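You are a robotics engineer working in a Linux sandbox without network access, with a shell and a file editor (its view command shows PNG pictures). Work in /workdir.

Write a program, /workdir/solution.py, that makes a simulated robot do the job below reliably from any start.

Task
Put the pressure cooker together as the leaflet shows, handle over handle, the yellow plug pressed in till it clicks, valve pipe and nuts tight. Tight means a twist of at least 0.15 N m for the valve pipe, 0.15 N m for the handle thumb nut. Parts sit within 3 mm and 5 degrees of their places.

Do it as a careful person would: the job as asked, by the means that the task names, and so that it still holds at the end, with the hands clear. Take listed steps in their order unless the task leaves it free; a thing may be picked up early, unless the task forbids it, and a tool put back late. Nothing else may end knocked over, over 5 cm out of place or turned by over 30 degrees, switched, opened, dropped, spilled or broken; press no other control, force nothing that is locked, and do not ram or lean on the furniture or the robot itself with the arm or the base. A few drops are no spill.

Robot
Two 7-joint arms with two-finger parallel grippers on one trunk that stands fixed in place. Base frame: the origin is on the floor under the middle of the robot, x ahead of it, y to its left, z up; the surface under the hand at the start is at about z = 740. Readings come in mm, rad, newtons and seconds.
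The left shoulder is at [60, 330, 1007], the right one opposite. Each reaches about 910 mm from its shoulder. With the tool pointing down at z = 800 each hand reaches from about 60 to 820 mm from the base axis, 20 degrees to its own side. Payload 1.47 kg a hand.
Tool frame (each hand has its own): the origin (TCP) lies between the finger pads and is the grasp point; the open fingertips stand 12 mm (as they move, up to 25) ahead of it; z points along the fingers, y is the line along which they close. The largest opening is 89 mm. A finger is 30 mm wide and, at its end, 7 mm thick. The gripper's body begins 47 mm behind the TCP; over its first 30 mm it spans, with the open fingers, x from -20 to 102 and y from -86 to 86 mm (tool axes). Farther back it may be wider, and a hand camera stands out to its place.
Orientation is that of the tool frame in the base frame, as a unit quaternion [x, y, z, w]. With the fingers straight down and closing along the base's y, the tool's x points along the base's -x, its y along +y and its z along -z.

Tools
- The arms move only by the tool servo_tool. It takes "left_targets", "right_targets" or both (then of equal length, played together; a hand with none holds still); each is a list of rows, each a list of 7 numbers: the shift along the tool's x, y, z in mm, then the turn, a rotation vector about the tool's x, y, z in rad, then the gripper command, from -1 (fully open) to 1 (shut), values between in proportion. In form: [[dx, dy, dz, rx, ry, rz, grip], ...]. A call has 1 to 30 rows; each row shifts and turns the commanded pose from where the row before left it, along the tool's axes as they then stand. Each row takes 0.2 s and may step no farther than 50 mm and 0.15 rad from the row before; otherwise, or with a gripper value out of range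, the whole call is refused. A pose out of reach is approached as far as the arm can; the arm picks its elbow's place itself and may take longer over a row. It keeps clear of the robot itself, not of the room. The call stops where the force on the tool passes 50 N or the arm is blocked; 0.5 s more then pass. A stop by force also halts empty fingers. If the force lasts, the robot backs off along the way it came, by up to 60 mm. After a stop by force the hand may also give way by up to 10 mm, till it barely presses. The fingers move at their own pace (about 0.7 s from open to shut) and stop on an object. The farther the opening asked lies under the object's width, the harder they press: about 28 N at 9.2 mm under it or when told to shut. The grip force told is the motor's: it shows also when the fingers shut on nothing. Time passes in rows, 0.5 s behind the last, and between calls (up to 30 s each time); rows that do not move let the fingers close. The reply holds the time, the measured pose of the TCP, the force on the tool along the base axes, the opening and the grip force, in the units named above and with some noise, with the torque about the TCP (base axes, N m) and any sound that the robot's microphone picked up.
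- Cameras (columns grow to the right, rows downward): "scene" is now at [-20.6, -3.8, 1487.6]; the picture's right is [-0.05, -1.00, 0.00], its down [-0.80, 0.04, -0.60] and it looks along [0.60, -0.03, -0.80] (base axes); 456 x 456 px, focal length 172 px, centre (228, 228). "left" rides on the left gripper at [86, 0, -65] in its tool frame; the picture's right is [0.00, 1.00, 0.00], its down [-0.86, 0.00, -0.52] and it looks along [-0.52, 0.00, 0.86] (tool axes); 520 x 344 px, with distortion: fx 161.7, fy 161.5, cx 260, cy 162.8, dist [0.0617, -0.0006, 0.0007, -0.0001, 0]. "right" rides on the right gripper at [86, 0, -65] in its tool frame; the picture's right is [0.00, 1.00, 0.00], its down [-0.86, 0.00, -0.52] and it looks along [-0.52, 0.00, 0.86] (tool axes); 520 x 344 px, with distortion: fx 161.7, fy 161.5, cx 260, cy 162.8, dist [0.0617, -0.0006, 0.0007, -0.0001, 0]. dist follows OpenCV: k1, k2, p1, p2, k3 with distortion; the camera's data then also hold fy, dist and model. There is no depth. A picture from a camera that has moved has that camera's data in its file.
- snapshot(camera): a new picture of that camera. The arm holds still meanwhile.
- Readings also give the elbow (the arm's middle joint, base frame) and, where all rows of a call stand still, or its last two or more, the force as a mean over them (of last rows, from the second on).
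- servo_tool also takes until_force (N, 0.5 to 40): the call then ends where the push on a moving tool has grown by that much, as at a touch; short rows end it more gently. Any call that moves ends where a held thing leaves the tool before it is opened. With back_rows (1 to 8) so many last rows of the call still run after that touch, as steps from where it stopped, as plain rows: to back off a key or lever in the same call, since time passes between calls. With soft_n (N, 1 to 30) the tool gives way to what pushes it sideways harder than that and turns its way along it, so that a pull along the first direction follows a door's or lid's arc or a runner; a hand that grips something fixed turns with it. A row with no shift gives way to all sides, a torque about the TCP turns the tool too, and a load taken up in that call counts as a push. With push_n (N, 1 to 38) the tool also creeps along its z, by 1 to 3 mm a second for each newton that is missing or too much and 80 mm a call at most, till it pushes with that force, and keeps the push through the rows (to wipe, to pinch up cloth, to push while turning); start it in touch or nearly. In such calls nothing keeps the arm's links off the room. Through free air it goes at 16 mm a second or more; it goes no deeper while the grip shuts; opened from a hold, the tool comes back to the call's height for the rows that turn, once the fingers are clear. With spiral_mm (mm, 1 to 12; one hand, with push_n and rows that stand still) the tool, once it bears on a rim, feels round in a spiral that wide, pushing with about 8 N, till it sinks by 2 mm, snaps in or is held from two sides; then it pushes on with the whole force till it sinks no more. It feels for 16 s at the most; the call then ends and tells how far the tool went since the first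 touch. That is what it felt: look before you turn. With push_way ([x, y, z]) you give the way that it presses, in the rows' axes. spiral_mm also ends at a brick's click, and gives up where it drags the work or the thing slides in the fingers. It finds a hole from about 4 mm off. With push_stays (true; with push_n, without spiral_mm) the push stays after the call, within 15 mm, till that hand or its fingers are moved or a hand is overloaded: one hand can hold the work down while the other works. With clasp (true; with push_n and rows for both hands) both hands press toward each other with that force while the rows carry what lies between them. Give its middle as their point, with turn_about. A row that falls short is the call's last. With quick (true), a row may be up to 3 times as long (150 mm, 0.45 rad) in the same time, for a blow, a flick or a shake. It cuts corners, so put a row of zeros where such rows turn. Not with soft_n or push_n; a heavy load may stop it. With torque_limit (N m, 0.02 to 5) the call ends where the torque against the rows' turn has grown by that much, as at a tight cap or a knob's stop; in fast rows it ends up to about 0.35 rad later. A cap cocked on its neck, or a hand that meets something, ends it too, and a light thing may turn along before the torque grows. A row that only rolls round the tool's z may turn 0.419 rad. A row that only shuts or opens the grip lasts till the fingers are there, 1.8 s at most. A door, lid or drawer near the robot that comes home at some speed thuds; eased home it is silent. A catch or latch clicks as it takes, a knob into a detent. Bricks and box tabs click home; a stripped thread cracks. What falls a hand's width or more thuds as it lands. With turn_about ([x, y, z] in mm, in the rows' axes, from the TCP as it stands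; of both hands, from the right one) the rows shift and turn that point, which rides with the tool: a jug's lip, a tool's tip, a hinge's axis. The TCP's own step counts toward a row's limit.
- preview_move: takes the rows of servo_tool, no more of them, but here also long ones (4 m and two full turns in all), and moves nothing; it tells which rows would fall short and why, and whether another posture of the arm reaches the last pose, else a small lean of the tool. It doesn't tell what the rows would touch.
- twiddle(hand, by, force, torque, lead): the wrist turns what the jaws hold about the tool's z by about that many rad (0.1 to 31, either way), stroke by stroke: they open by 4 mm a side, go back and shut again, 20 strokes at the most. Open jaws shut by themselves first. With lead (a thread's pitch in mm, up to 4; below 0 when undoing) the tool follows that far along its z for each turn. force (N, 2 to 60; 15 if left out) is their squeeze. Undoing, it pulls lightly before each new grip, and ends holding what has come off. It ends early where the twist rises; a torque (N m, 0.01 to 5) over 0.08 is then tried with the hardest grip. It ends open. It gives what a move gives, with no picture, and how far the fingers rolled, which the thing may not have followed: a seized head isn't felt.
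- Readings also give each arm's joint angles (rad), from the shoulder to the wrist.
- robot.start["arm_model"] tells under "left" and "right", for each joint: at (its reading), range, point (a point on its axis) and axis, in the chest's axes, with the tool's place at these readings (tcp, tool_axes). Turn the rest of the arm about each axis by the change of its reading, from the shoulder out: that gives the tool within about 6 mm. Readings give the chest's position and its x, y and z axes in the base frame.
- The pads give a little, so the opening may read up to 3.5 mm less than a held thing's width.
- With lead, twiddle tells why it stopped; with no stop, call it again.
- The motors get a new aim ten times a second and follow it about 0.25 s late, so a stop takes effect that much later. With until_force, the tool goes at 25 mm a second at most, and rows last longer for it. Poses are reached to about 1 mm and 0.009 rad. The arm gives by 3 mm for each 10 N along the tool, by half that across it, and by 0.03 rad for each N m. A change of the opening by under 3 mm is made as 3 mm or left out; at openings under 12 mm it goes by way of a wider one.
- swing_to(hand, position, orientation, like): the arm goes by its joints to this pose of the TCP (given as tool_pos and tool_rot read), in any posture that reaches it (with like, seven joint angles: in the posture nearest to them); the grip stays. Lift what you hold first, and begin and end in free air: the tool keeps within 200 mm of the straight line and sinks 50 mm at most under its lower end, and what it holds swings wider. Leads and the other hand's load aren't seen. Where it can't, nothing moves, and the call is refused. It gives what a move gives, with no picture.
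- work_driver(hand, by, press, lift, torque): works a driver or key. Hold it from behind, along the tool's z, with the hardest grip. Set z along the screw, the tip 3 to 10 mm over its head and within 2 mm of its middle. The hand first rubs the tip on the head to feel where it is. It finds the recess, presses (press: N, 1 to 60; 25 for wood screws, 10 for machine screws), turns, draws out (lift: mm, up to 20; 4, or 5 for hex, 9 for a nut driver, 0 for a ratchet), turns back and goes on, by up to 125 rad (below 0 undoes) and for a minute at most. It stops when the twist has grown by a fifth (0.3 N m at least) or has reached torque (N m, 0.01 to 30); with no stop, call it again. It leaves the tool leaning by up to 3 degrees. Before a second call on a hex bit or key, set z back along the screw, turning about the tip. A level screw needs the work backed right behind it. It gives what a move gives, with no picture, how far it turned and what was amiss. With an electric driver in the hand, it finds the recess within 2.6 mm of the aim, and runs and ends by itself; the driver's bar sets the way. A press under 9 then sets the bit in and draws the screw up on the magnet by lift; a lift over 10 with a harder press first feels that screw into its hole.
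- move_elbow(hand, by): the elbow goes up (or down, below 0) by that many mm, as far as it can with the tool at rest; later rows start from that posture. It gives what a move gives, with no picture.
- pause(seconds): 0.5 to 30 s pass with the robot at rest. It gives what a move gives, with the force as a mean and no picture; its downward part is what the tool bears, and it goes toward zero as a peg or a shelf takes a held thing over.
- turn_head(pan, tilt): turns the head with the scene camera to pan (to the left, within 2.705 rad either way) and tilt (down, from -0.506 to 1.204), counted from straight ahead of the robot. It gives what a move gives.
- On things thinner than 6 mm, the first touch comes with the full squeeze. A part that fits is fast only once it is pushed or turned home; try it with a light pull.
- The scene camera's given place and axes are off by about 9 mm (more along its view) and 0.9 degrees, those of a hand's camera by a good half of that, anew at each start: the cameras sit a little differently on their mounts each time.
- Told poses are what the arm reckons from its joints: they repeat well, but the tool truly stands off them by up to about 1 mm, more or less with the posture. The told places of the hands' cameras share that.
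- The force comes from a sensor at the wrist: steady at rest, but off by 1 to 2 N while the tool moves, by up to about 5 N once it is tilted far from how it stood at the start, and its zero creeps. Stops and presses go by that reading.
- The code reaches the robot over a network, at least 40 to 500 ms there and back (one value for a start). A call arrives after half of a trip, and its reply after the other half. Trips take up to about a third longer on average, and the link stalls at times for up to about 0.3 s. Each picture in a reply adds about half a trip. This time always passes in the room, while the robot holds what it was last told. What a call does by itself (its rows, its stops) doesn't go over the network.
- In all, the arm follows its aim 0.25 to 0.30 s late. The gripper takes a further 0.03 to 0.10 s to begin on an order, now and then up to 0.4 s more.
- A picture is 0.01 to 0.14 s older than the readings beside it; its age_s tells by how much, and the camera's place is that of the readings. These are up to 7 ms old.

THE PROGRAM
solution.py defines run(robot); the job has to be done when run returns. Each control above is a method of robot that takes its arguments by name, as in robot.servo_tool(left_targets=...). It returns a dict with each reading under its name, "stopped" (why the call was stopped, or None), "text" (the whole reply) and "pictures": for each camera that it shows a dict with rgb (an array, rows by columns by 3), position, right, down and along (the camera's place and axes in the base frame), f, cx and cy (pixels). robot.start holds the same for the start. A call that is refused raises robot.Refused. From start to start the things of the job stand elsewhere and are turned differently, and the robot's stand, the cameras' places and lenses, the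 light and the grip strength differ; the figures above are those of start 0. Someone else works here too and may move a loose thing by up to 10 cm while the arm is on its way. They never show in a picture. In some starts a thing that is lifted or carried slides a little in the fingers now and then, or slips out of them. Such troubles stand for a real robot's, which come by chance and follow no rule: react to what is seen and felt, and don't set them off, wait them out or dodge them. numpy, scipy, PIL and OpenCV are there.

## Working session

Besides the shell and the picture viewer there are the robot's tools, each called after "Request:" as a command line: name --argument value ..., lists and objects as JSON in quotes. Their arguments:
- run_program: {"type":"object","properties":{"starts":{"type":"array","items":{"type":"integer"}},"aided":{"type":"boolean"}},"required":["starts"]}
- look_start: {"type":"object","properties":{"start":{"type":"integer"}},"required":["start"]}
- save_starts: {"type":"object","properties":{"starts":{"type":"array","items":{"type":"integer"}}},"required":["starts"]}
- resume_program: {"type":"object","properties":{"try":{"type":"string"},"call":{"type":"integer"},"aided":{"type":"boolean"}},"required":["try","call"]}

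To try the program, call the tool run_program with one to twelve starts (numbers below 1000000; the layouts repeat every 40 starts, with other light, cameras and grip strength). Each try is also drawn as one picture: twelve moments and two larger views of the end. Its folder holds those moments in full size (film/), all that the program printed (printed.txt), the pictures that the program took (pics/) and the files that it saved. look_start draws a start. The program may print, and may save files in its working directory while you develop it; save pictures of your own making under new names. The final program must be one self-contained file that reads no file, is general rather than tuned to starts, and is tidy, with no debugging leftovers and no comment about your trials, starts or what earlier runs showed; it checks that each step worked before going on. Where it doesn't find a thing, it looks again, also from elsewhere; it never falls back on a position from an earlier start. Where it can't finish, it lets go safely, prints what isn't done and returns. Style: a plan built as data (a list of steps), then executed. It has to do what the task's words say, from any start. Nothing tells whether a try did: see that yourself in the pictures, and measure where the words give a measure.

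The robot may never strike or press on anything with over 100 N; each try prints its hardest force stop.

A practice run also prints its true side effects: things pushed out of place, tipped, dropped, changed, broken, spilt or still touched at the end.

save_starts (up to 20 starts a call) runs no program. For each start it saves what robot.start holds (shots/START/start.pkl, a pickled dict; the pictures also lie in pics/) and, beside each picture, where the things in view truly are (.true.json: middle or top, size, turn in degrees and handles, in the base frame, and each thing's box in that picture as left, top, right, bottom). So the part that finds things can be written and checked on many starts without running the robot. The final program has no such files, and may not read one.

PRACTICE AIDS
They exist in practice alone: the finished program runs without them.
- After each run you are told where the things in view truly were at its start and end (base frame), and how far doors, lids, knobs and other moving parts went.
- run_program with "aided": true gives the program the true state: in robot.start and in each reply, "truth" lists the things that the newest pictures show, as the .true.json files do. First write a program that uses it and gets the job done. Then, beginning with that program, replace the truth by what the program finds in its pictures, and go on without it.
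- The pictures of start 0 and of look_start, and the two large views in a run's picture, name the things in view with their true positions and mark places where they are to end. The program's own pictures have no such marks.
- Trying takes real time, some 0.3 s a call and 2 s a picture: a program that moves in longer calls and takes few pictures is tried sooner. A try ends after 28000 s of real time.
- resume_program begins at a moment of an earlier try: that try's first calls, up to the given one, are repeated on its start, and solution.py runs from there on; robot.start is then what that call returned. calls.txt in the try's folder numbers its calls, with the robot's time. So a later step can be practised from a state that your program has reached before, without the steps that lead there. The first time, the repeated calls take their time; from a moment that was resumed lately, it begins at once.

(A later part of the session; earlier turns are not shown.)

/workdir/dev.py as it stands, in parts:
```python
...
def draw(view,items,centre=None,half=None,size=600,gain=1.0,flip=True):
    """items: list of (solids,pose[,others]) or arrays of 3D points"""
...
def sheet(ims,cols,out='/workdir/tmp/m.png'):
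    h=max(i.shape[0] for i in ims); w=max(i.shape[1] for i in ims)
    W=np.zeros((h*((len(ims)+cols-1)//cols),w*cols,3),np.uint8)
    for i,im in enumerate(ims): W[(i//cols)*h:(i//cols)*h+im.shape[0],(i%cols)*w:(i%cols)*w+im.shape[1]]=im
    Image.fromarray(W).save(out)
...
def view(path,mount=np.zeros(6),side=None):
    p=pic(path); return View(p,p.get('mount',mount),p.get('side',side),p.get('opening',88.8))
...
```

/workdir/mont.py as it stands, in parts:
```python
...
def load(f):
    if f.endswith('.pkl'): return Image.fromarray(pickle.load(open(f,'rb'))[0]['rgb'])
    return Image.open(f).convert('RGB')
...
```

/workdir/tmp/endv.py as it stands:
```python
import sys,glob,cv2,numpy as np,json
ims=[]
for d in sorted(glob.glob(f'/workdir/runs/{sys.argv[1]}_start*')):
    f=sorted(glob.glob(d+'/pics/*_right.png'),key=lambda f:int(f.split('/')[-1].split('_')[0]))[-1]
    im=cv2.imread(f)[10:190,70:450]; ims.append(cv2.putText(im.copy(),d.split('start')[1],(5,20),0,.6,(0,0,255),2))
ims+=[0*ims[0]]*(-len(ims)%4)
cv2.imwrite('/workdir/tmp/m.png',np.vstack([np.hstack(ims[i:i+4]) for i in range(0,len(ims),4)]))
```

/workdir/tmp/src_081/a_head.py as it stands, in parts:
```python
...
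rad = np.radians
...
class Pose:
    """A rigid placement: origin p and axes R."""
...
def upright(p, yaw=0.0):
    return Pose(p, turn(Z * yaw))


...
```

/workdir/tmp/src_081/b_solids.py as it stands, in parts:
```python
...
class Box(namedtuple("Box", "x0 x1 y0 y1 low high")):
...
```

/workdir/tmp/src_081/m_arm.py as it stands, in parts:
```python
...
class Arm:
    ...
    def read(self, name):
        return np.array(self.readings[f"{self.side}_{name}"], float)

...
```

Request:
run_program --starts '[166,167,168,169,170,171,172,173,174,175,176,177]'

```text
start 166: the program ran to its end; ended at 1277 s after 818 calls; force stops 0; side effects: none; picture: runs/081_start166/film.png
truly, at the start (base frame, mm): small pressure cooker pot middle [676.0, -27.0, 805.0], turned -83.0 degrees; lid gasket middle [715.0, -335.0, 756.0], turned -90.0 degrees; small pressure cooker lid middle [691.0, 300.0, 767.0], turned 180.0 degrees; valve washer middle [740.0, -300.0, 753.0], turned -90.0 degrees; valve weight middle [578.0, -308.0, 757.0], turned -154.0 degrees; lid handle middle [540.0, 299.0, 753.0], turned -90.0 degrees; safety plug middle [595.0, -395.0, 752.0], turned -168.0 degrees; valve pipe middle [735.0, -370.0, 759.0], turned -90.0 degrees; handle thumb nut middle [552.0, -252.0, 752.0], turned -78.0 degrees; handle thumb nut middle [559.0, -357.0, 752.0], turned 22.0 degrees
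truly, at the end (base frame, mm): small pressure cooker pot middle [521.0, 41.0, 805.0], turned 121.0 degrees; small pressure cooker lid middle [545.0, -1.0, 876.0], turned 121.0 degrees; valve weight middle [557.0, -21.0, 919.0], turned -163.0 degrees; lid handle middle [475.0, 115.0, 879.0], turned 120.0 degrees; handle thumb nut middle [486.0, 95.0, 890.0], turned 81.0 degrees; beige tray middle [665.0, -335.0, 746.0], turned -90.0 degrees; brown tray middle [665.0, 300.0, 746.0], turned -90.0 degrees
stand the pot within reach: the pot is no longer where it was seen
The plug is home, and its click was heard.
The valve pipe has taken a twist of 0.24 N m.
The nut has taken a twist of 0.26 N m.
The nut has taken a twist of 0.26 N m.
The pressure cooker is put together.

start 167: the program ran to its end; ended at 2144 s after 1297 calls; force stops 0; side effects: none; picture: runs/081_start167/film.png
truly, at the start (base frame, mm): small pressure cooker pot middle [674.0, -9.0, 805.0], turned -15.0 degrees; lid gasket middle [715.0, -335.0, 756.0], turned -90.0 degrees; small pressure cooker lid middle [694.0, 282.0, 767.0], turned 179.0 degrees; valve washer middle [740.0, -300.0, 753.0], turned -90.0 degrees; valve weight middle [675.0, -335.0, 757.0], turned -90.0 degrees; lid handle middle [542.0, 284.0, 753.0], turned -91.0 degrees; safety plug middle [561.0, -358.0, 752.0], turned -177.0 degrees; valve pipe middle [825.0, -194.0, 751.0], turned -154.0 degrees; handle thumb nut middle [534.0, -183.0, 748.0], turned 26.0 degrees; handle thumb nut middle [560.0, -395.0, 752.0], turned -90.0 degrees
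truly, at the end (base frame, mm): small pressure cooker pot middle [529.0, 43.0, 805.0], turned 119.0 degrees; small pressure cooker lid middle [550.0, 3.0, 877.0], turned 119.0 degrees; lid handle middle [542.0, 284.0, 753.0], turned -91.0 degrees; handle thumb nut middle [534.0, -183.0, 748.0], turned 26.0 degrees; handle thumb nut middle [562.0, -394.0, 752.0], turned -90.0 degrees; beige tray middle [666.0, -334.0, 746.0], turned -90.0 degrees; brown tray middle [667.0, 283.0, 746.0], turned -91.0 degrees
set the plug in its socket: the plug is no longer where it was seen
set the plug in its socket: the plug could not be taken up
set the plug in its socket: the plug could not be taken up
set the plug in its socket: the plug could not be taken up
set the plug in its socket: the plug could not be taken up
set the plug in its socket: the plug could not be taken up
Not done: set the plug in its socket; press the plug home; put the washer on; screw the valve pipe tight; see that the lid still sits true; turn the lid back over the pot's handle; put the weight on; put the lid handle on; screw the inner thumb nut tight; screw the outer thumb nut tight; see that the weight is still on; see that handle stands over handle

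start 168: the program ran to its end; ended at 1277 s after 804 calls; force stops 0; side effects: none; picture: runs/081_start168/film.png
truly, at the start (base frame, mm): small pressure cooker pot middle [747.0, 15.0, 805.0], turned -155.0 degrees; lid gasket middle [715.0, -285.0, 756.0], turned -90.0 degrees; small pressure cooker lid middle [701.0, 340.0, 767.0], turned 172.0 degrees; valve washer middle [740.0, -250.0, 753.0], turned -90.0 degrees; valve weight middle [675.0, -285.0, 757.0], turned -90.0 degrees; lid handle middle [548.0, 387.0, 753.0], turned 86.0 degrees; safety plug middle [575.0, -264.0, 752.0], turned -40.0 degrees; valve pipe middle [735.0, -320.0, 759.0], turned -90.0 degrees; handle thumb nut middle [522.0, -253.0, 752.0], turned 104.0 degrees; handle thumb nut middle [568.0, -339.0, 752.0], turned 88.0 degrees; brown tray middle [674.0, 344.0, 746.0], turned -98.0 degrees
truly, at the end (base frame, mm): small pressure cooker pot middle [526.0, 44.0, 805.0], turned 118.0 degrees; small pressure cooker lid middle [546.0, 2.0, 876.0], turned 117.0 degrees; valve washer middle [557.0, -18.0, 890.0], turned -94.0 degrees; valve weight middle [557.0, -18.0, 919.0], turned -93.0 degrees; lid handle middle [484.0, 122.0, 879.0], turned 118.0 degrees; brown tray middle [674.0, 344.0, 746.0], turned -98.0 degrees; beige tray middle [665.0, -285.0, 746.0], turned -90.0 degrees
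set the plug in its socket: the right arm fell short
The plug is home, and its click was heard.
The valve pipe has taken a twist of 0.22 N m.
The nut has taken a twist of 0.23 N m.
The nut has taken a twist of 0.22 N m.
The pressure cooker is put together.

start 169: the program ran to its end; ended at 1737 s after 940 calls; force stops 0; side effects: none; picture: runs/081_start169/film.png
truly, at the start (base frame, mm): small pressure cooker pot middle [656.0, -22.0, 805.0], turned 168.0 degrees; lid gasket middle [665.0, -285.0, 756.0], turned -90.0 degrees; small pressure cooker lid middle [645.0, 349.0, 767.0], turned 177.0 degrees; valve washer middle [690.0, -250.0, 753.0], turned -90.0 degrees; valve weight middle [625.0, -285.0, 757.0], turned -90.0 degrees; lid handle middle [494.0, 356.0, 753.0], turned -93.0 degrees; safety plug middle [505.0, -386.0, 752.0], turned -10.0 degrees; valve pipe middle [685.0, -320.0, 759.0], turned -90.0 degrees; handle thumb nut middle [533.0, -230.0, 752.0], turned 93.0 degrees; handle thumb nut middle [535.0, -338.0, 752.0], turned -109.0 degrees
truly, at the end (base frame, mm): small pressure cooker pot middle [506.0, 46.0, 805.0], turned 116.0 degrees; small pressure cooker lid middle [526.0, 1.0, 876.0], turned 116.0 degrees; valve washer middle [536.0, -20.0, 890.0], turned -119.0 degrees; valve weight middle [536.0, -20.0, 919.0], turned -95.0 degrees; lid handle middle [468.0, 123.0, 879.0], turned 115.0 degrees; valve pipe middle [536.0, -20.0, 907.0], turned 38.0 degrees; brown tray middle [618.0, 350.0, 746.0], turned -93.0 degrees; beige tray middle [615.0, -285.0, 746.0], turned -90.0 degrees; yellow t-shirt middle [712.0, -550.0, 762.0], its own corners (two of the hem, then the upper outer ends) [[661.0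, -573.0, 743.0], [716.0, -544.0, 742.0], [744.0, -612.0, 741.0], [668.0, -435.0, 741.0]], the middle of its top edge [757.0, -515.0, 742.0], 22% lying open
The plug is home, and its click was heard.
The valve pipe has taken a twist of 0.27 N m.
put the lid handle on: the left arm did not get through: stopped in row 4 (left hand): the held thing left the tool; the commanded pose is now the measured one
The nut has taken a twist of 0.22 N m.
The nut has taken a twist of 0.29 N m.
The pressure cooker is put together.

start 170: the program ran to its end; ended at 1649 s after 1089 calls; force stops 0; side effects: none; picture: runs/081_start170/film.png
truly, at the start (base frame, mm): small pressure cooker pot middle [670.0, 45.0, 805.0], turned -166.0 degrees; lid gasket middle [715.0, -285.0, 756.0], turned -90.0 degrees; small pressure cooker lid middle [708.0, 354.0, 767.0], turned 176.0 degrees; valve washer middle [740.0, -250.0, 753.0], turned -90.0 degrees; valve weight middle [675.0, -285.0, 757.0], turned -90.0 degrees; lid handle middle [556.0, 365.0, 753.0], turned -94.0 degrees; safety plug middle [581.0, -279.0, 752.0], turned -146.0 degrees; valve pipe middle [735.0, -320.0, 759.0], turned -90.0 degrees; handle thumb nut middle [561.0, -126.0, 748.0], turned -12.0 degrees; handle thumb nut middle [595.0, -382.0, 752.0], turned 173.0 degrees
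truly, at the end (base frame, mm): small pressure cooker pot middle [518.0, 103.0, 805.0], turned 116.0 degrees; small pressure cooker lid middle [539.0, 58.0, 876.0], turned 116.0 degrees; valve washer middle [549.0, 37.0, 890.0], turned -97.0 degrees; valve weight middle [549.0, 38.0, 919.0], turned -96.0 degrees; lid handle middle [481.0, 180.0, 879.0], turned 116.0 degrees; brown tray middle [681.0, 356.0, 746.0], turned -94.0 degrees; beige tray middle [665.0, -285.0, 746.0], turned -90.0 degrees
set the lid on: the left arm did not get through: stopped in row 6 (left hand): the held thing left the tool; the commanded pose is now the measured one
set the lid on: the left arm did not get through: stopped in row 4 (left hand): the held thing left the tool; the commanded pose is now the measured one
The plug is home, and its click was heard.
screw the valve pipe tight: the valve pipe is no longer where it was seen
The valve pipe has taken a twist of 0.27 N m.
put the weight on: the right arm did not get through: stopped in row 5 (right hand): the held thing left the tool; the commanded pose is now the measured one
The nut has taken a twist of 0.26 N m.
The nut has taken a twist of 0.23 N m.
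The pressure cooker is put together.

start 171: the program ran to its end; ended at 1717 s after 837 calls; force stops 0; side effects: none; picture: runs/081_start171/film.png
truly, at the start (base frame, mm): small pressure cooker pot middle [639.0, 62.0, 805.0], turned -29.0 degrees; lid gasket middle [665.0, -285.0, 756.0], turned -90.0 degrees; small pressure cooker lid middle [648.0, 377.0, 767.0], turned -179.0 degrees; valve washer middle [690.0, -250.0, 753.0], turned -90.0 degrees; valve weight middle [625.0, -285.0, 757.0], turned -90.0 degrees; lid handle middle [497.0, 375.0, 753.0], turned -89.0 degrees; safety plug middle [534.0, -311.0, 752.0], turned -123.0 degrees; valve pipe middle [829.0, -345.0, 751.0], turned 37.0 degrees; handle thumb nut middle [464.0, -335.0, 752.0], turned -132.0 degrees; handle thumb nut middle [501.0, -247.0, 752.0], turned -101.0 degrees; beige tray middle [615.0, -285.0, 746.0], turned -90.0 degrees; brown tray middle [622.0, 376.0, 746.0], turned -89.0 degrees
truly, at the end (base frame, mm): small pressure cooker pot middle [509.0, 42.0, 805.0], turned 117.0 degrees; small pressure cooker lid middle [530.0, -1.0, 876.0], turned 117.0 degrees; valve washer middle [541.0, -22.0, 890.0], turned -69.0 degrees; valve weight middle [540.0, -22.0, 919.0], turned -93.0 degrees; lid handle middle [470.0, 119.0, 879.0], turned 116.0 degrees; brown tray middle [622.0, 376.0, 746.0], turned -89.0 degrees; beige tray middle [616.0, -285.0, 746.0], turned -90.0 degrees; yellow t-shirt middle [712.0, -551.0, 762.0], its own corners (two of the hem, then the upper outer ends) [[661.0, -574.0, 743.0], [716.0, -545.0, 742.0], [744.0, -612.0, 741.0], [668.0, -436.0, 741.0]], the middle of its top edge [757.0, -515.0, 742.0], 22% lying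 open
The plug is home, and its click was heard.
The valve pipe has taken a twist of 0.23 N m.
The nut has taken a twist of 0.23 N m.
The nut has taken a twist of 0.22 N m.
The pressure cooker is put together.

start 172: the program ran to its end; ended at 1307 s after 818 calls; force stops 0; side effects: none; picture: runs/081_start172/film.png
truly, at the start (base frame, mm): small pressure cooker pot middle [669.0, 40.0, 805.0], turned 177.0 degrees; lid gasket middle [660.0, -249.0, 756.0], turned -93.0 degrees; small pressure cooker lid middle [679.0, 408.0, 767.0], turned 27.0 degrees; valve washer middle [686.0, -216.0, 753.0], turned -93.0 degrees; valve weight middle [620.0, -248.0, 757.0], turned -93.0 degrees; lid handle middle [478.0, 387.0, 753.0], turned -89.0 degrees; safety plug middle [535.0, -314.0, 752.0], turned 82.0 degrees; valve pipe middle [678.0, -285.0, 759.0], turned -93.0 degrees; handle thumb nut middle [469.0, -163.0, 752.0], turned 51.0 degrees; handle thumb nut middle [491.0, -259.0, 752.0], turned -19.0 degrees; beige tray middle [610.0, -247.0, 746.0], turned -93.0 degrees
truly, at the end (base frame, mm): small pressure cooker pot middle [508.0, 65.0, 805.0], turned 117.0 degrees; small pressure cooker lid middle [528.0, 22.0, 876.0], turned 117.0 degrees; valve washer middle [539.0, 2.0, 890.0], turned -99.0 degrees; valve weight middle [538.0, 2.0, 919.0], turned -102.0 degrees; lid handle middle [467.0, 143.0, 879.0], turned 117.0 degrees; handle thumb nut middle [477.0, 123.0, 890.0], turned -171.0 degrees; handle thumb nut middle [496.0, 86.0, 890.0], turned 17.0 degrees; brown tray middle [603.0, 390.0, 746.0], turned -89.0 degrees; beige tray middle [610.0, -247.0, 746.0], turned -93.0 degrees; yellow t-shirt middle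 [712.0, -501.0, 762.0], its own corners (two of the hem, then the upper outer ends) [[661.0, -524.0, 743.0], [716.0, -495.0, 742.0], [744.0, -562.0, 741.0], [668.0, -386.0, 741.0]], the middle of its top edge [757.0, -465.0, 742.0], 22% lying open
The plug is home, and its click was heard.
The valve pipe has taken a twist of 0.21 N m.
The nut has taken a twist of 0.24 N m.
The nut has taken a twist of 0.23 N m.
The pressure cooker is put together.

start 173: the program ran to its end; ended at 1555 s after 851 calls; force stops 0; side effects: none; picture: runs/081_start173/film.png
truly, at the start (base frame, mm): small pressure cooker pot middle [637.0, 28.0, 805.0], turned -160.0 degrees; lid gasket middle [665.0, -285.0, 756.0], turned -90.0 degrees; small pressure cooker lid middle [655.0, 331.0, 767.0], turned -177.0 degrees; valve washer middle [690.0, -250.0, 753.0], turned -90.0 degrees; valve weight middle [498.0, -371.0, 757.0], turned -60.0 degrees; lid handle middle [504.0, 323.0, 753.0], turned -87.0 degrees; safety plug middle [522.0, -239.0, 752.0], turned -63.0 degrees; valve pipe middle [685.0, -320.0, 759.0], turned -90.0 degrees; handle thumb nut middle [469.0, -219.0, 752.0], turned -111.0 degrees; handle thumb nut middle [544.0, -327.0, 752.0], turned 18.0 degrees; beige tray middle [615.0, -285.0, 746.0], turned -90.0 degrees
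truly, at the end (base frame, mm): small pressure cooker pot middle [508.0, 42.0, 805.0], turned 116.0 degrees; small pressure cooker lid middle [529.0, 0.0, 876.0], turned 116.0 degrees; valve washer middle [539.0, -22.0, 890.0], turned -97.0 degrees; valve weight middle [539.0, -21.0, 919.0], turned -64.0 degrees; lid handle middle [470.0, 121.0, 879.0], turned 116.0 degrees; brown tray middle [628.0, 330.0, 746.0], turned -87.0 degrees; beige tray middle [615.0, -285.0, 746.0], turned -90.0 degrees; yellow t-shirt middle [712.0, -551.0, 762.0], its own corners (two of the hem, then the upper outer ends) [[661.0, -574.0, 743.0], [716.0, -545.0, 742.0], [744.0, -612.0, 741.0], [668.0, -436.0, 741.0]], the middle of its top edge [757.0, -515.0, 742.0], 22% lying open
The plug is home, and its click was heard.
The valve pipe has taken a twist of 0.27 N m.
put the weight on: the weight is no longer where it was seen
The nut has taken a twist of 0.23 N m.
The nut has taken a twist of 0.22 N m.
The pressure cooker is put together.

start 174: the program ran to its end; ended at 1586 s after 865 calls; force stops 0; side effects: none; picture: runs/081_start174/film.png
truly, at the start (base frame, mm): small pressure cooker pot middle [703.0, 28.0, 805.0], turned -81.0 degrees; lid gasket middle [715.0, -285.0, 756.0], turned -90.0 degrees; small pressure cooker lid middle [724.0, 377.0, 767.0], turned -95.0 degrees; valve washer middle [740.0, -250.0, 753.0], turned -90.0 degrees; valve weight middle [675.0, -285.0, 757.0], turned -90.0 degrees; lid handle middle [543.0, 374.0, 753.0], turned -86.0 degrees; safety plug middle [584.0, -239.0, 752.0], turned 130.0 degrees; valve pipe middle [735.0, -320.0, 759.0], turned -90.0 degrees; handle thumb nut middle [546.0,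 -112.0, 748.0], turned 11.0 degrees; handle thumb nut middle [540.0, -358.0, 752.0], turned 127.0 degrees; beige tray middle [665.0, -285.0, 746.0], turned -90.0 degrees
truly, at the end (base frame, mm): small pressure cooker pot middle [515.0, 110.0, 805.0], turned 116.0 degrees; small pressure cooker lid middle [536.0, 65.0, 876.0], turned 116.0 degrees; valve weight middle [546.0, 44.0, 919.0], turned -92.0 degrees; lid handle middle [477.0, 187.0, 879.0], turned 115.0 degrees; handle thumb nut middle [487.0, 167.0, 890.0], turned -122.0 degrees; handle thumb nut middle [505.0, 129.0, 890.0], turned -129.0 degrees; brown tray middle [667.0, 383.0, 746.0], turned -86.0 degrees; beige tray middle [665.0, -285.0, 746.0], turned -90.0 degrees
The plug is home, and its click was heard.
The valve pipe has taken a twist of 0.27 N m.
The nut has taken a twist of 0.23 N m.
The nut has taken a twist of 0.25 N m.
The pressure cooker is put together.

start 175: the program ran to its end; ended at 1312 s after 827 calls; force stops 0; side effects: none; picture: runs/081_start175/film.png
truly, at the start (base frame, mm): small pressure cooker pot middle [655.0, 89.0, 805.0], turned -89.0 degrees; lid gasket middle [665.0, -235.0, 756.0], turned -90.0 degrees; small pressure cooker lid middle [663.0, 407.0, 767.0], turned 179.0 degrees; valve washer middle [690.0, -200.0, 753.0], turned -90.0 degrees; valve weight middle [625.0, -235.0, 757.0], turned -90.0 degrees; lid handle middle [511.0, 409.0, 753.0], turned -91.0 degrees; safety plug middle [524.0, -201.0, 752.0], turned -162.0 degrees; valve pipe middle [685.0, -270.0, 759.0], turned -90.0 degrees; handle thumb nut middle [513.0, -81.0, 748.0], turned -175.0 degrees; handle thumb nut middle [503.0, -240.0, 752.0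], turned 135.0 degrees; beige tray middle [615.0, -235.0, 746.0], turned -90.0 degrees
truly, at the end (base frame, mm): small pressure cooker pot middle [505.0, 132.0, 805.0], turned 119.0 degrees; small pressure cooker lid middle [528.0, 91.0, 876.0], turned 119.0 degrees; valve weight middle [539.0, 71.0, 919.0], turned -91.0 degrees; lid handle middle [462.0, 209.0, 879.0], turned 119.0 degrees; handle thumb nut middle [473.0, 190.0, 890.0], turned -37.0 degrees; handle thumb nut middle [493.0, 153.0, 890.0], turned -92.0 degrees; brown tray middle [636.0, 407.0, 746.0], turned -91.0 degrees; yellow t-shirt middle [712.0, -501.0, 762.0], its own corners (two of the hem, then the upper outer ends) [[661.0, -524.0, 743.0], [716.0, -495.0, 742.0], [744.0, -562.0, 741.0], [668.0, -386.0, 741.0]], the middle of its top edge [757.0, -465.0, 742.0], 22% lying open; beige tray middle [615.0, -235.0, 746.0], turned -90.0 degrees
The plug is home, and its click was heard.
The valve pipe has taken a twist of 0.24 N m.
The nut has taken a twist of 0.24 N m.
The nut has taken a twist of 0.22 N m.
The pressure cooker is put together.

start 176: the program ran to its end; ended at 1334 s after 832 calls; force stops 0; side effects: none; picture: runs/081_start176/film.png
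truly, at the start (base frame, mm): small pressure cooker pot middle [700.0, 29.0, 805.0], turned -155.0 degrees; lid gasket middle [715.0, -285.0, 756.0], turned -90.0 degrees; small pressure cooker lid middle [687.0, 373.0, 767.0], turned 174.0 degrees; valve washer middle [740.0, -250.0, 753.0], turned -90.0 degrees; valve weight middle [675.0, -285.0, 757.0], turned -90.0 degrees; lid handle middle [536.0, 389.0, 753.0], turned -96.0 degrees; safety plug middle [568.0, -265.0, 752.0], turned 128.0 degrees; valve pipe middle [735.0, -320.0, 759.0], turned -90.0 degrees; handle thumb nut middle [541.0, -186.0, 752.0], turned 22.0 degrees; handle thumb nut middle [583.0, -340.0, 752.0], turned -69.0 degrees; beige tray middle [665.0, -285.0, 746.0], turned -90.0 degrees
truly, at the end (base frame, mm): small pressure cooker pot middle [527.0, 53.0, 805.0], turned 118.0 degrees; small pressure cooker lid middle [550.0, 11.0, 876.0], turned 118.0 degrees; valve weight middle [561.0, -9.0, 919.0], turned -93.0 degrees; lid handle middle [486.0, 131.0, 879.0], turned 118.0 degrees; brown tray middle [660.0, 376.0, 746.0], turned -96.0 degrees; beige tray middle [665.0, -285.0, 746.0], turned -90.0 degrees
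The plug is home, and its click was heard.
The valve pipe has taken a twist of 0.24 N m.
The nut has taken a twist of 0.21 N m.
The nut has taken a twist of 0.25 N m.
The pressure cooker is put together.

start 177: the program ran to its end; ended at 1354 s after 830 calls; force stops 0; side effects: none; picture: runs/081_start177/film.png
truly, at the start (base frame, mm): small pressure cooker pot middle [643.0, -123.0, 805.0], turned -2.0 degrees; lid gasket middle [665.0, -385.0, 756.0], turned -90.0 degrees; small pressure cooker lid middle [664.0, 250.0, 767.0], turned 163.0 degrees; valve washer middle [690.0, -350.0, 753.0], turned -90.0 degrees; valve weight middle [505.0, -390.0, 757.0], turned 145.0 degrees; lid handle middle [518.0, 294.0, 753.0], turned -107.0 degrees; safety plug middle [512.0, -481.0, 752.0], turned -45.0 degrees; valve pipe middle [685.0, -420.0, 759.0], turned -90.0 degrees; handle thumb nut middle [478.0, -336.0, 752.0], turned -171.0 degrees; handle thumb nut middle [510.0, -445.0, 752.0], turned -90.0 degrees; beige tray middle [615.0, -385.0, 746.0], turned -90.0 degrees
truly, at the end (base frame, mm): small pressure cooker pot middle [508.0, 40.0, 805.0], turned 116.0 degrees; small pressure cooker lid middle [528.0, -5.0, 876.0], turned 115.0 degrees; valve weight middle [537.0, -25.0, 919.0], turned 141.0 degrees; lid handle middle [470.0, 118.0, 879.0], turned 115.0 degrees; handle thumb nut middle [480.0, 98.0, 890.0], turned 47.0 degrees; beige tray middle [616.0, -385.0, 746.0], turned -90.0 degrees; brown tray middle [638.0, 258.0, 746.0], turned -107.0 degrees
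stand the pot within reach: the pot is no longer where it was seen
The plug is home, and its click was heard.
The valve pipe has taken a twist of 0.26 N m.
The nut has taken a twist of 0.22 N m.
The nut has taken a twist of 0.23 N m.
The pressure cooker is put together.
```

```bash
cd /workdir; python3 tmp/endv.py 081; cp tmp/m.png tmp/m2.png; python3 - <<'E'
from PIL import Image, ImageDraw
import glob,re,json,numpy as np
n=lambda f:int(f.split('/')[-1].split('_')[0])
fs=sorted(glob.glob('runs/081_start167/pics/*_right.png'),key=n)
J=lambda f:json.load(open(f[:-4]+'.json'))
sel=[f for f in fs if 170<n(f)<480 and J(f)['position'][1]<-150]
print([(n(f),*np.round(J(f)['position']).astype(int).tolist()) for f in sel])
sel=sel[:16]
W,H=390,200
im=Image.new('RGB',(W*4,H*4))
for i,f in enumerate(sel):
    p=Image.open(f).crop((65,10,455,210)); ImageDraw.Draw(p).text((4,4),f.split('/')[-1],fill=(255,0,0)); im.paste(p,(W*(i%4),H*(i//4)))
im.save('tmp/m.png')
E
```

```text
[(185, 583, -356, 889), (190, 583, -251, 889), (195, 675, -352, 855), (216, 580, -357, 888), (221, 779, -195, 890), (225, 779, -301, 890), (231, 621, -321, 1120), (240, 658, -389, 889), (245, 658, -283, 889), (249, 696, -335, 891), (253, 696, -230, 891), (258, 762, -335, 867), (273, 657, -388, 887), (278, 657, -283, 887), (282, 718, -354, 891), (286, 718, -249, 891), (292, 786, -353, 866), (308, 656, -389, 886), (312, 656, -284, 886), (316, 717, -355, 891), (320, 718, -250, 892), (326, 786, -355, 866), (340, 660, -387, 889), (345, 660, -281, 888), (349, 718, -354, 892), (353, 719, -249, 891), (358, 786, -353, 867), (377, 655, -388, 886), (381, 655, -282, 887), (386, 718, -354, 891), (390, 718, -250, 890), (395, 786, -353, 867), (410, 656, -388, 887), (414, 656, -283, 886), (418, 718, -355, 891), (422, 718, -250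, 891), (428, 786, -354, 866), (456, 620, -319, 1120), (468, 660, -386, 889), (472, 660, -281, 888), (476, 719, -355, 891)]
```

View /workdir/tmp/m2.png

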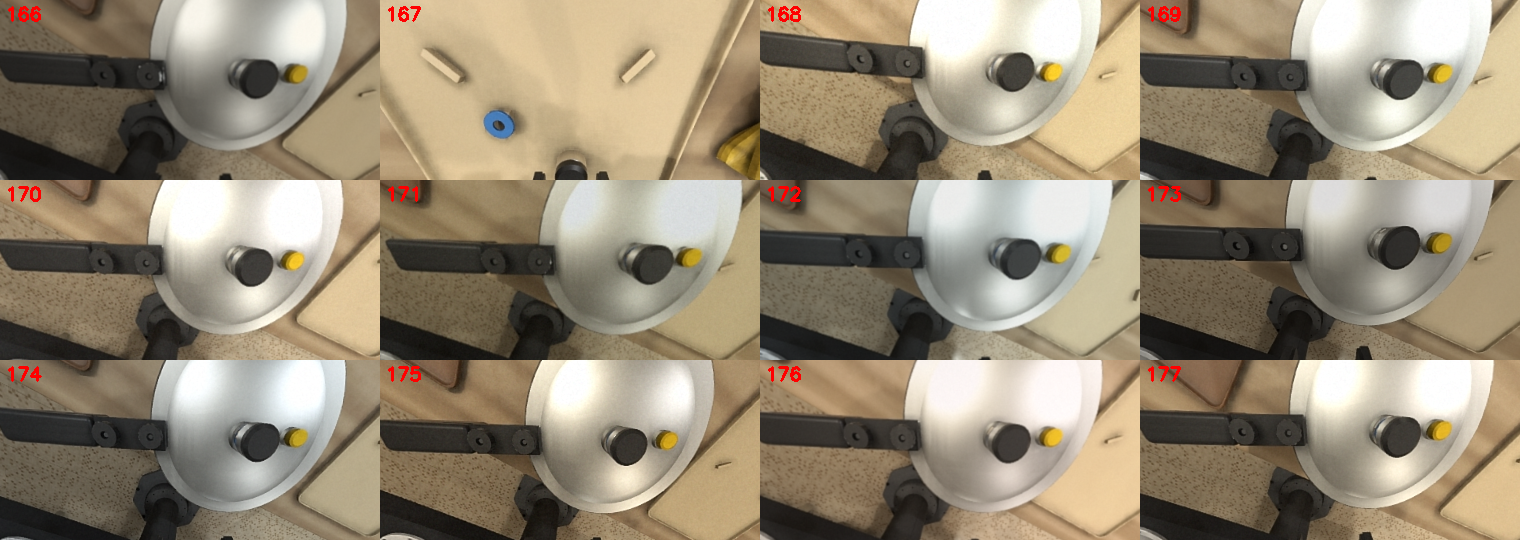

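View /workdir/tmp/m.png

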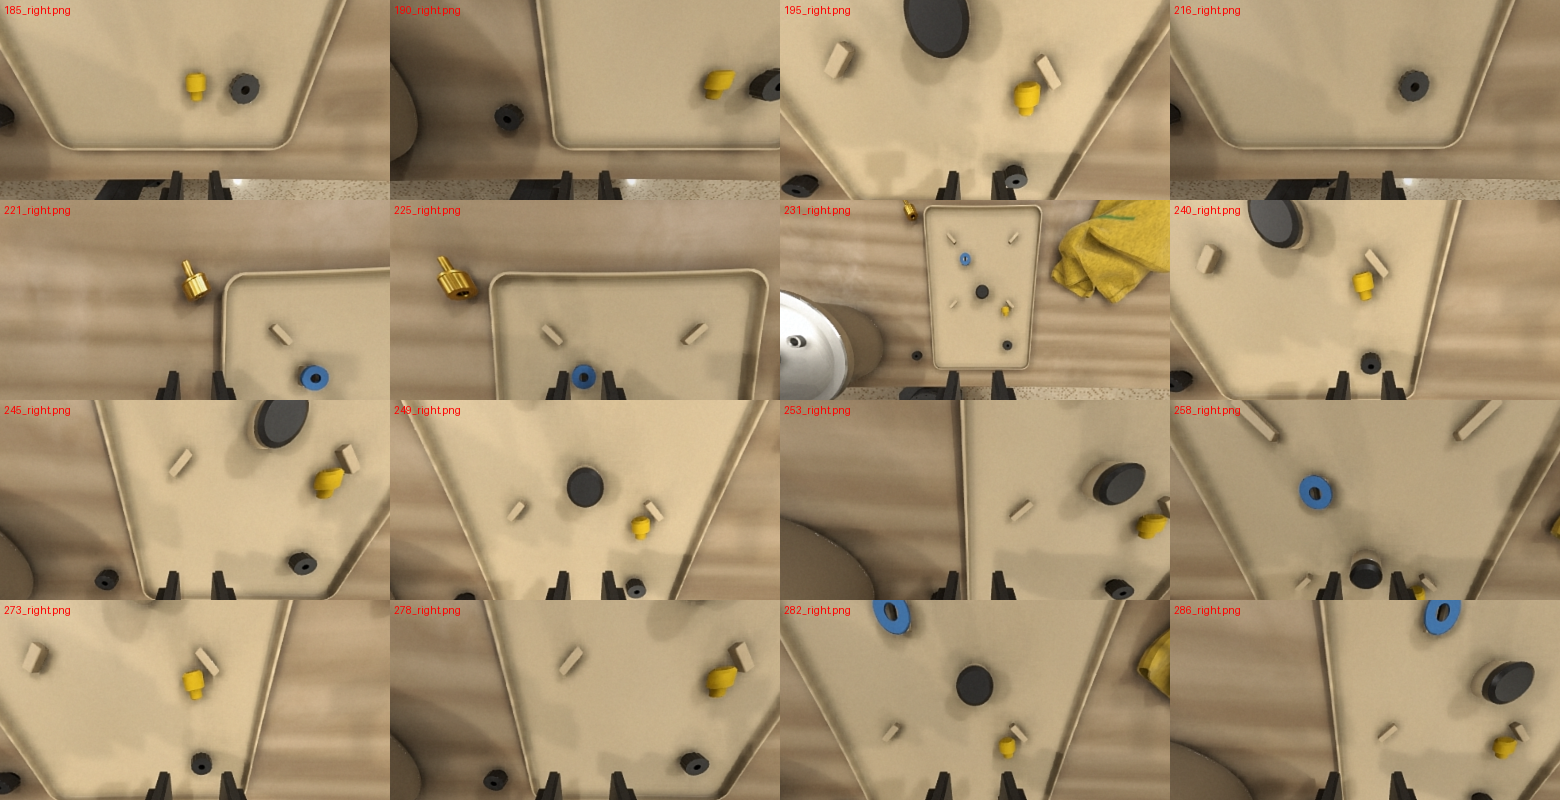

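```bash
cd /workdir; sed -n '61,100p' dev.py | cut -c1-260; sed -n "/    def fitness/,/    def is_roomy/p" src/n_bench.py | head -40; sed -n "/^def separation/,/^def /p" src/b_solids.py | head -16; python3 - <<'E'
exec(open('dev.py').read())
vs=[view(f'runs/081_start167/pics/{k}_right.png',np.zeros(6),'right') for k in (195,240,245,258)]
tray=upright((665,-335,740),0)
items=[((Box(80,99,-2.3,2.3,4,12),),tray@Pose((50,0,0))@upright((0,0,0),rad(a))) for a in (45,135,225,315)]
ims=[draw(v,[items[k]],half=40,size=380,flip=False) for v,k in zip(vs,(2,2,1,0))]
sheet(ims,4)
E
```

```text
def vw(run,s,n):
    p,t=pickle.load(open(f'/workdir/runs/{run:03d}_start{s}/v{n:03d}.pkl','rb'))
    v=View(p,p['mount'],p['side'],p['opening']); v.p=p; v.truth=t or []; v.arm_tool=Pose(*p['tool'])
    v.things=[Thing(KINDS[n],Pose(q,R),tuple((Tube if len(s)==5 else Box)(*s) for s in m)) for n,q,R,m in p['things']]
    return v
FULL={'pot':'small pressure cooker pot','gasket':'lid gasket','lid':'small pressure cooker lid','washer':'valve washer','weight':'valve weight','handle':'lid handle','plug':'safety plug','valve pipe':'valve pipe','nut':'handle thumb nut'}
def tr(v,kind): return [t for t in v.truth if t['name']==FULL[kind.name]]
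def tpose(v,kind):
    t=tr(v,kind)
    if not t: return None
    t=t[0]; a=rad(t['yaw']); off={'pot':(70.5,65),'lid':(23.5,23.5),'handle':(158,9),'gasket':(0,4)}[kind.name]
    return upright(vec(*t['centre'])-off[0]*toward(a)-Z*off[1],a)
def pp(P): return f"{P.p.round(1).tolist()} y{np.degrees(P.yaw):.1f} t{np.degrees(P.tilt):.0f}"
class FakeRobot:
    def __init__(s,start): s.start=start
def job_at(run,s,index=None,n=None):
    j=Job(FakeRobot(pickle.load(open(f'/workdir/shots/{s%40}/start.pkl','rb')) if os.path.exists(f'/workdir/shots/{s%40}/start.pkl') else pickle.load(open('/workdir/shots/0/start.pkl','rb'))))
    st=pickle.load(open(f'/workdir/runs/{run:03d}_start{s}/state_{index}.pkl','rb')) if n is None else vw(run,s,n).p
    j.things=[Thing(KINDS[n],Pose(q,R),tuple((Tube if len(s)==5 else Box)(*s) for s in m)) for n,q,R,m in st['things']]
    j.fitted=[KINDS[n] for n in st['fitted']]; return j
    def fitness(self, arm, pose, opening, but=None):
        """Up to 10: how well the arm reaches pose and the hand has room there. Below zero it does not."""
        merit = min(10, arm.slack(pose) / 3, 20 * (MOST_ROLL - abs(arm.roll(pose))))
        if self.is_barred(pose):
            merit = min(merit, 0.1)
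        hand = hand_solids(opening) + CAMERA_AND_WRIST
        for thing in self.things:
            if merit > 0 and thing is not but and apart(thing.middle, pose.p) < 330:
                merit = min(merit, separation(hand, pose, thing.solids, thing.pose, 12.0) - 1.5)
        return merit

    def is_roomy(self, arm, pose):
def separation(solids, pose, others, other_pose, far=40.0):
    """The distance between two groups of solids, up to far; below zero where they overlap."""
    least, there = far, pose.inverse() @ other_pose
    for these, those, placed in ((solids, others, there), (others, solids, there.inverse())):
        pts, bounds = placed @ wireframe(those), wireframe(these)
        pts = pts[((pts > bounds.min(0) - far) & (pts < bounds.max(0) + far)).all(1)]
        if len(pts):
            least = min(least, *(solid.gap(pts).min() for solid in these))
    return float(least)


# ---------------------------------------------------------------- the robot's hand

FULL_OPENING = 88.8
FINGER = 15.0  # half a finger's width
CAMERA_AXES = turn([-0.4260, -0.4259, 1.5285])
```

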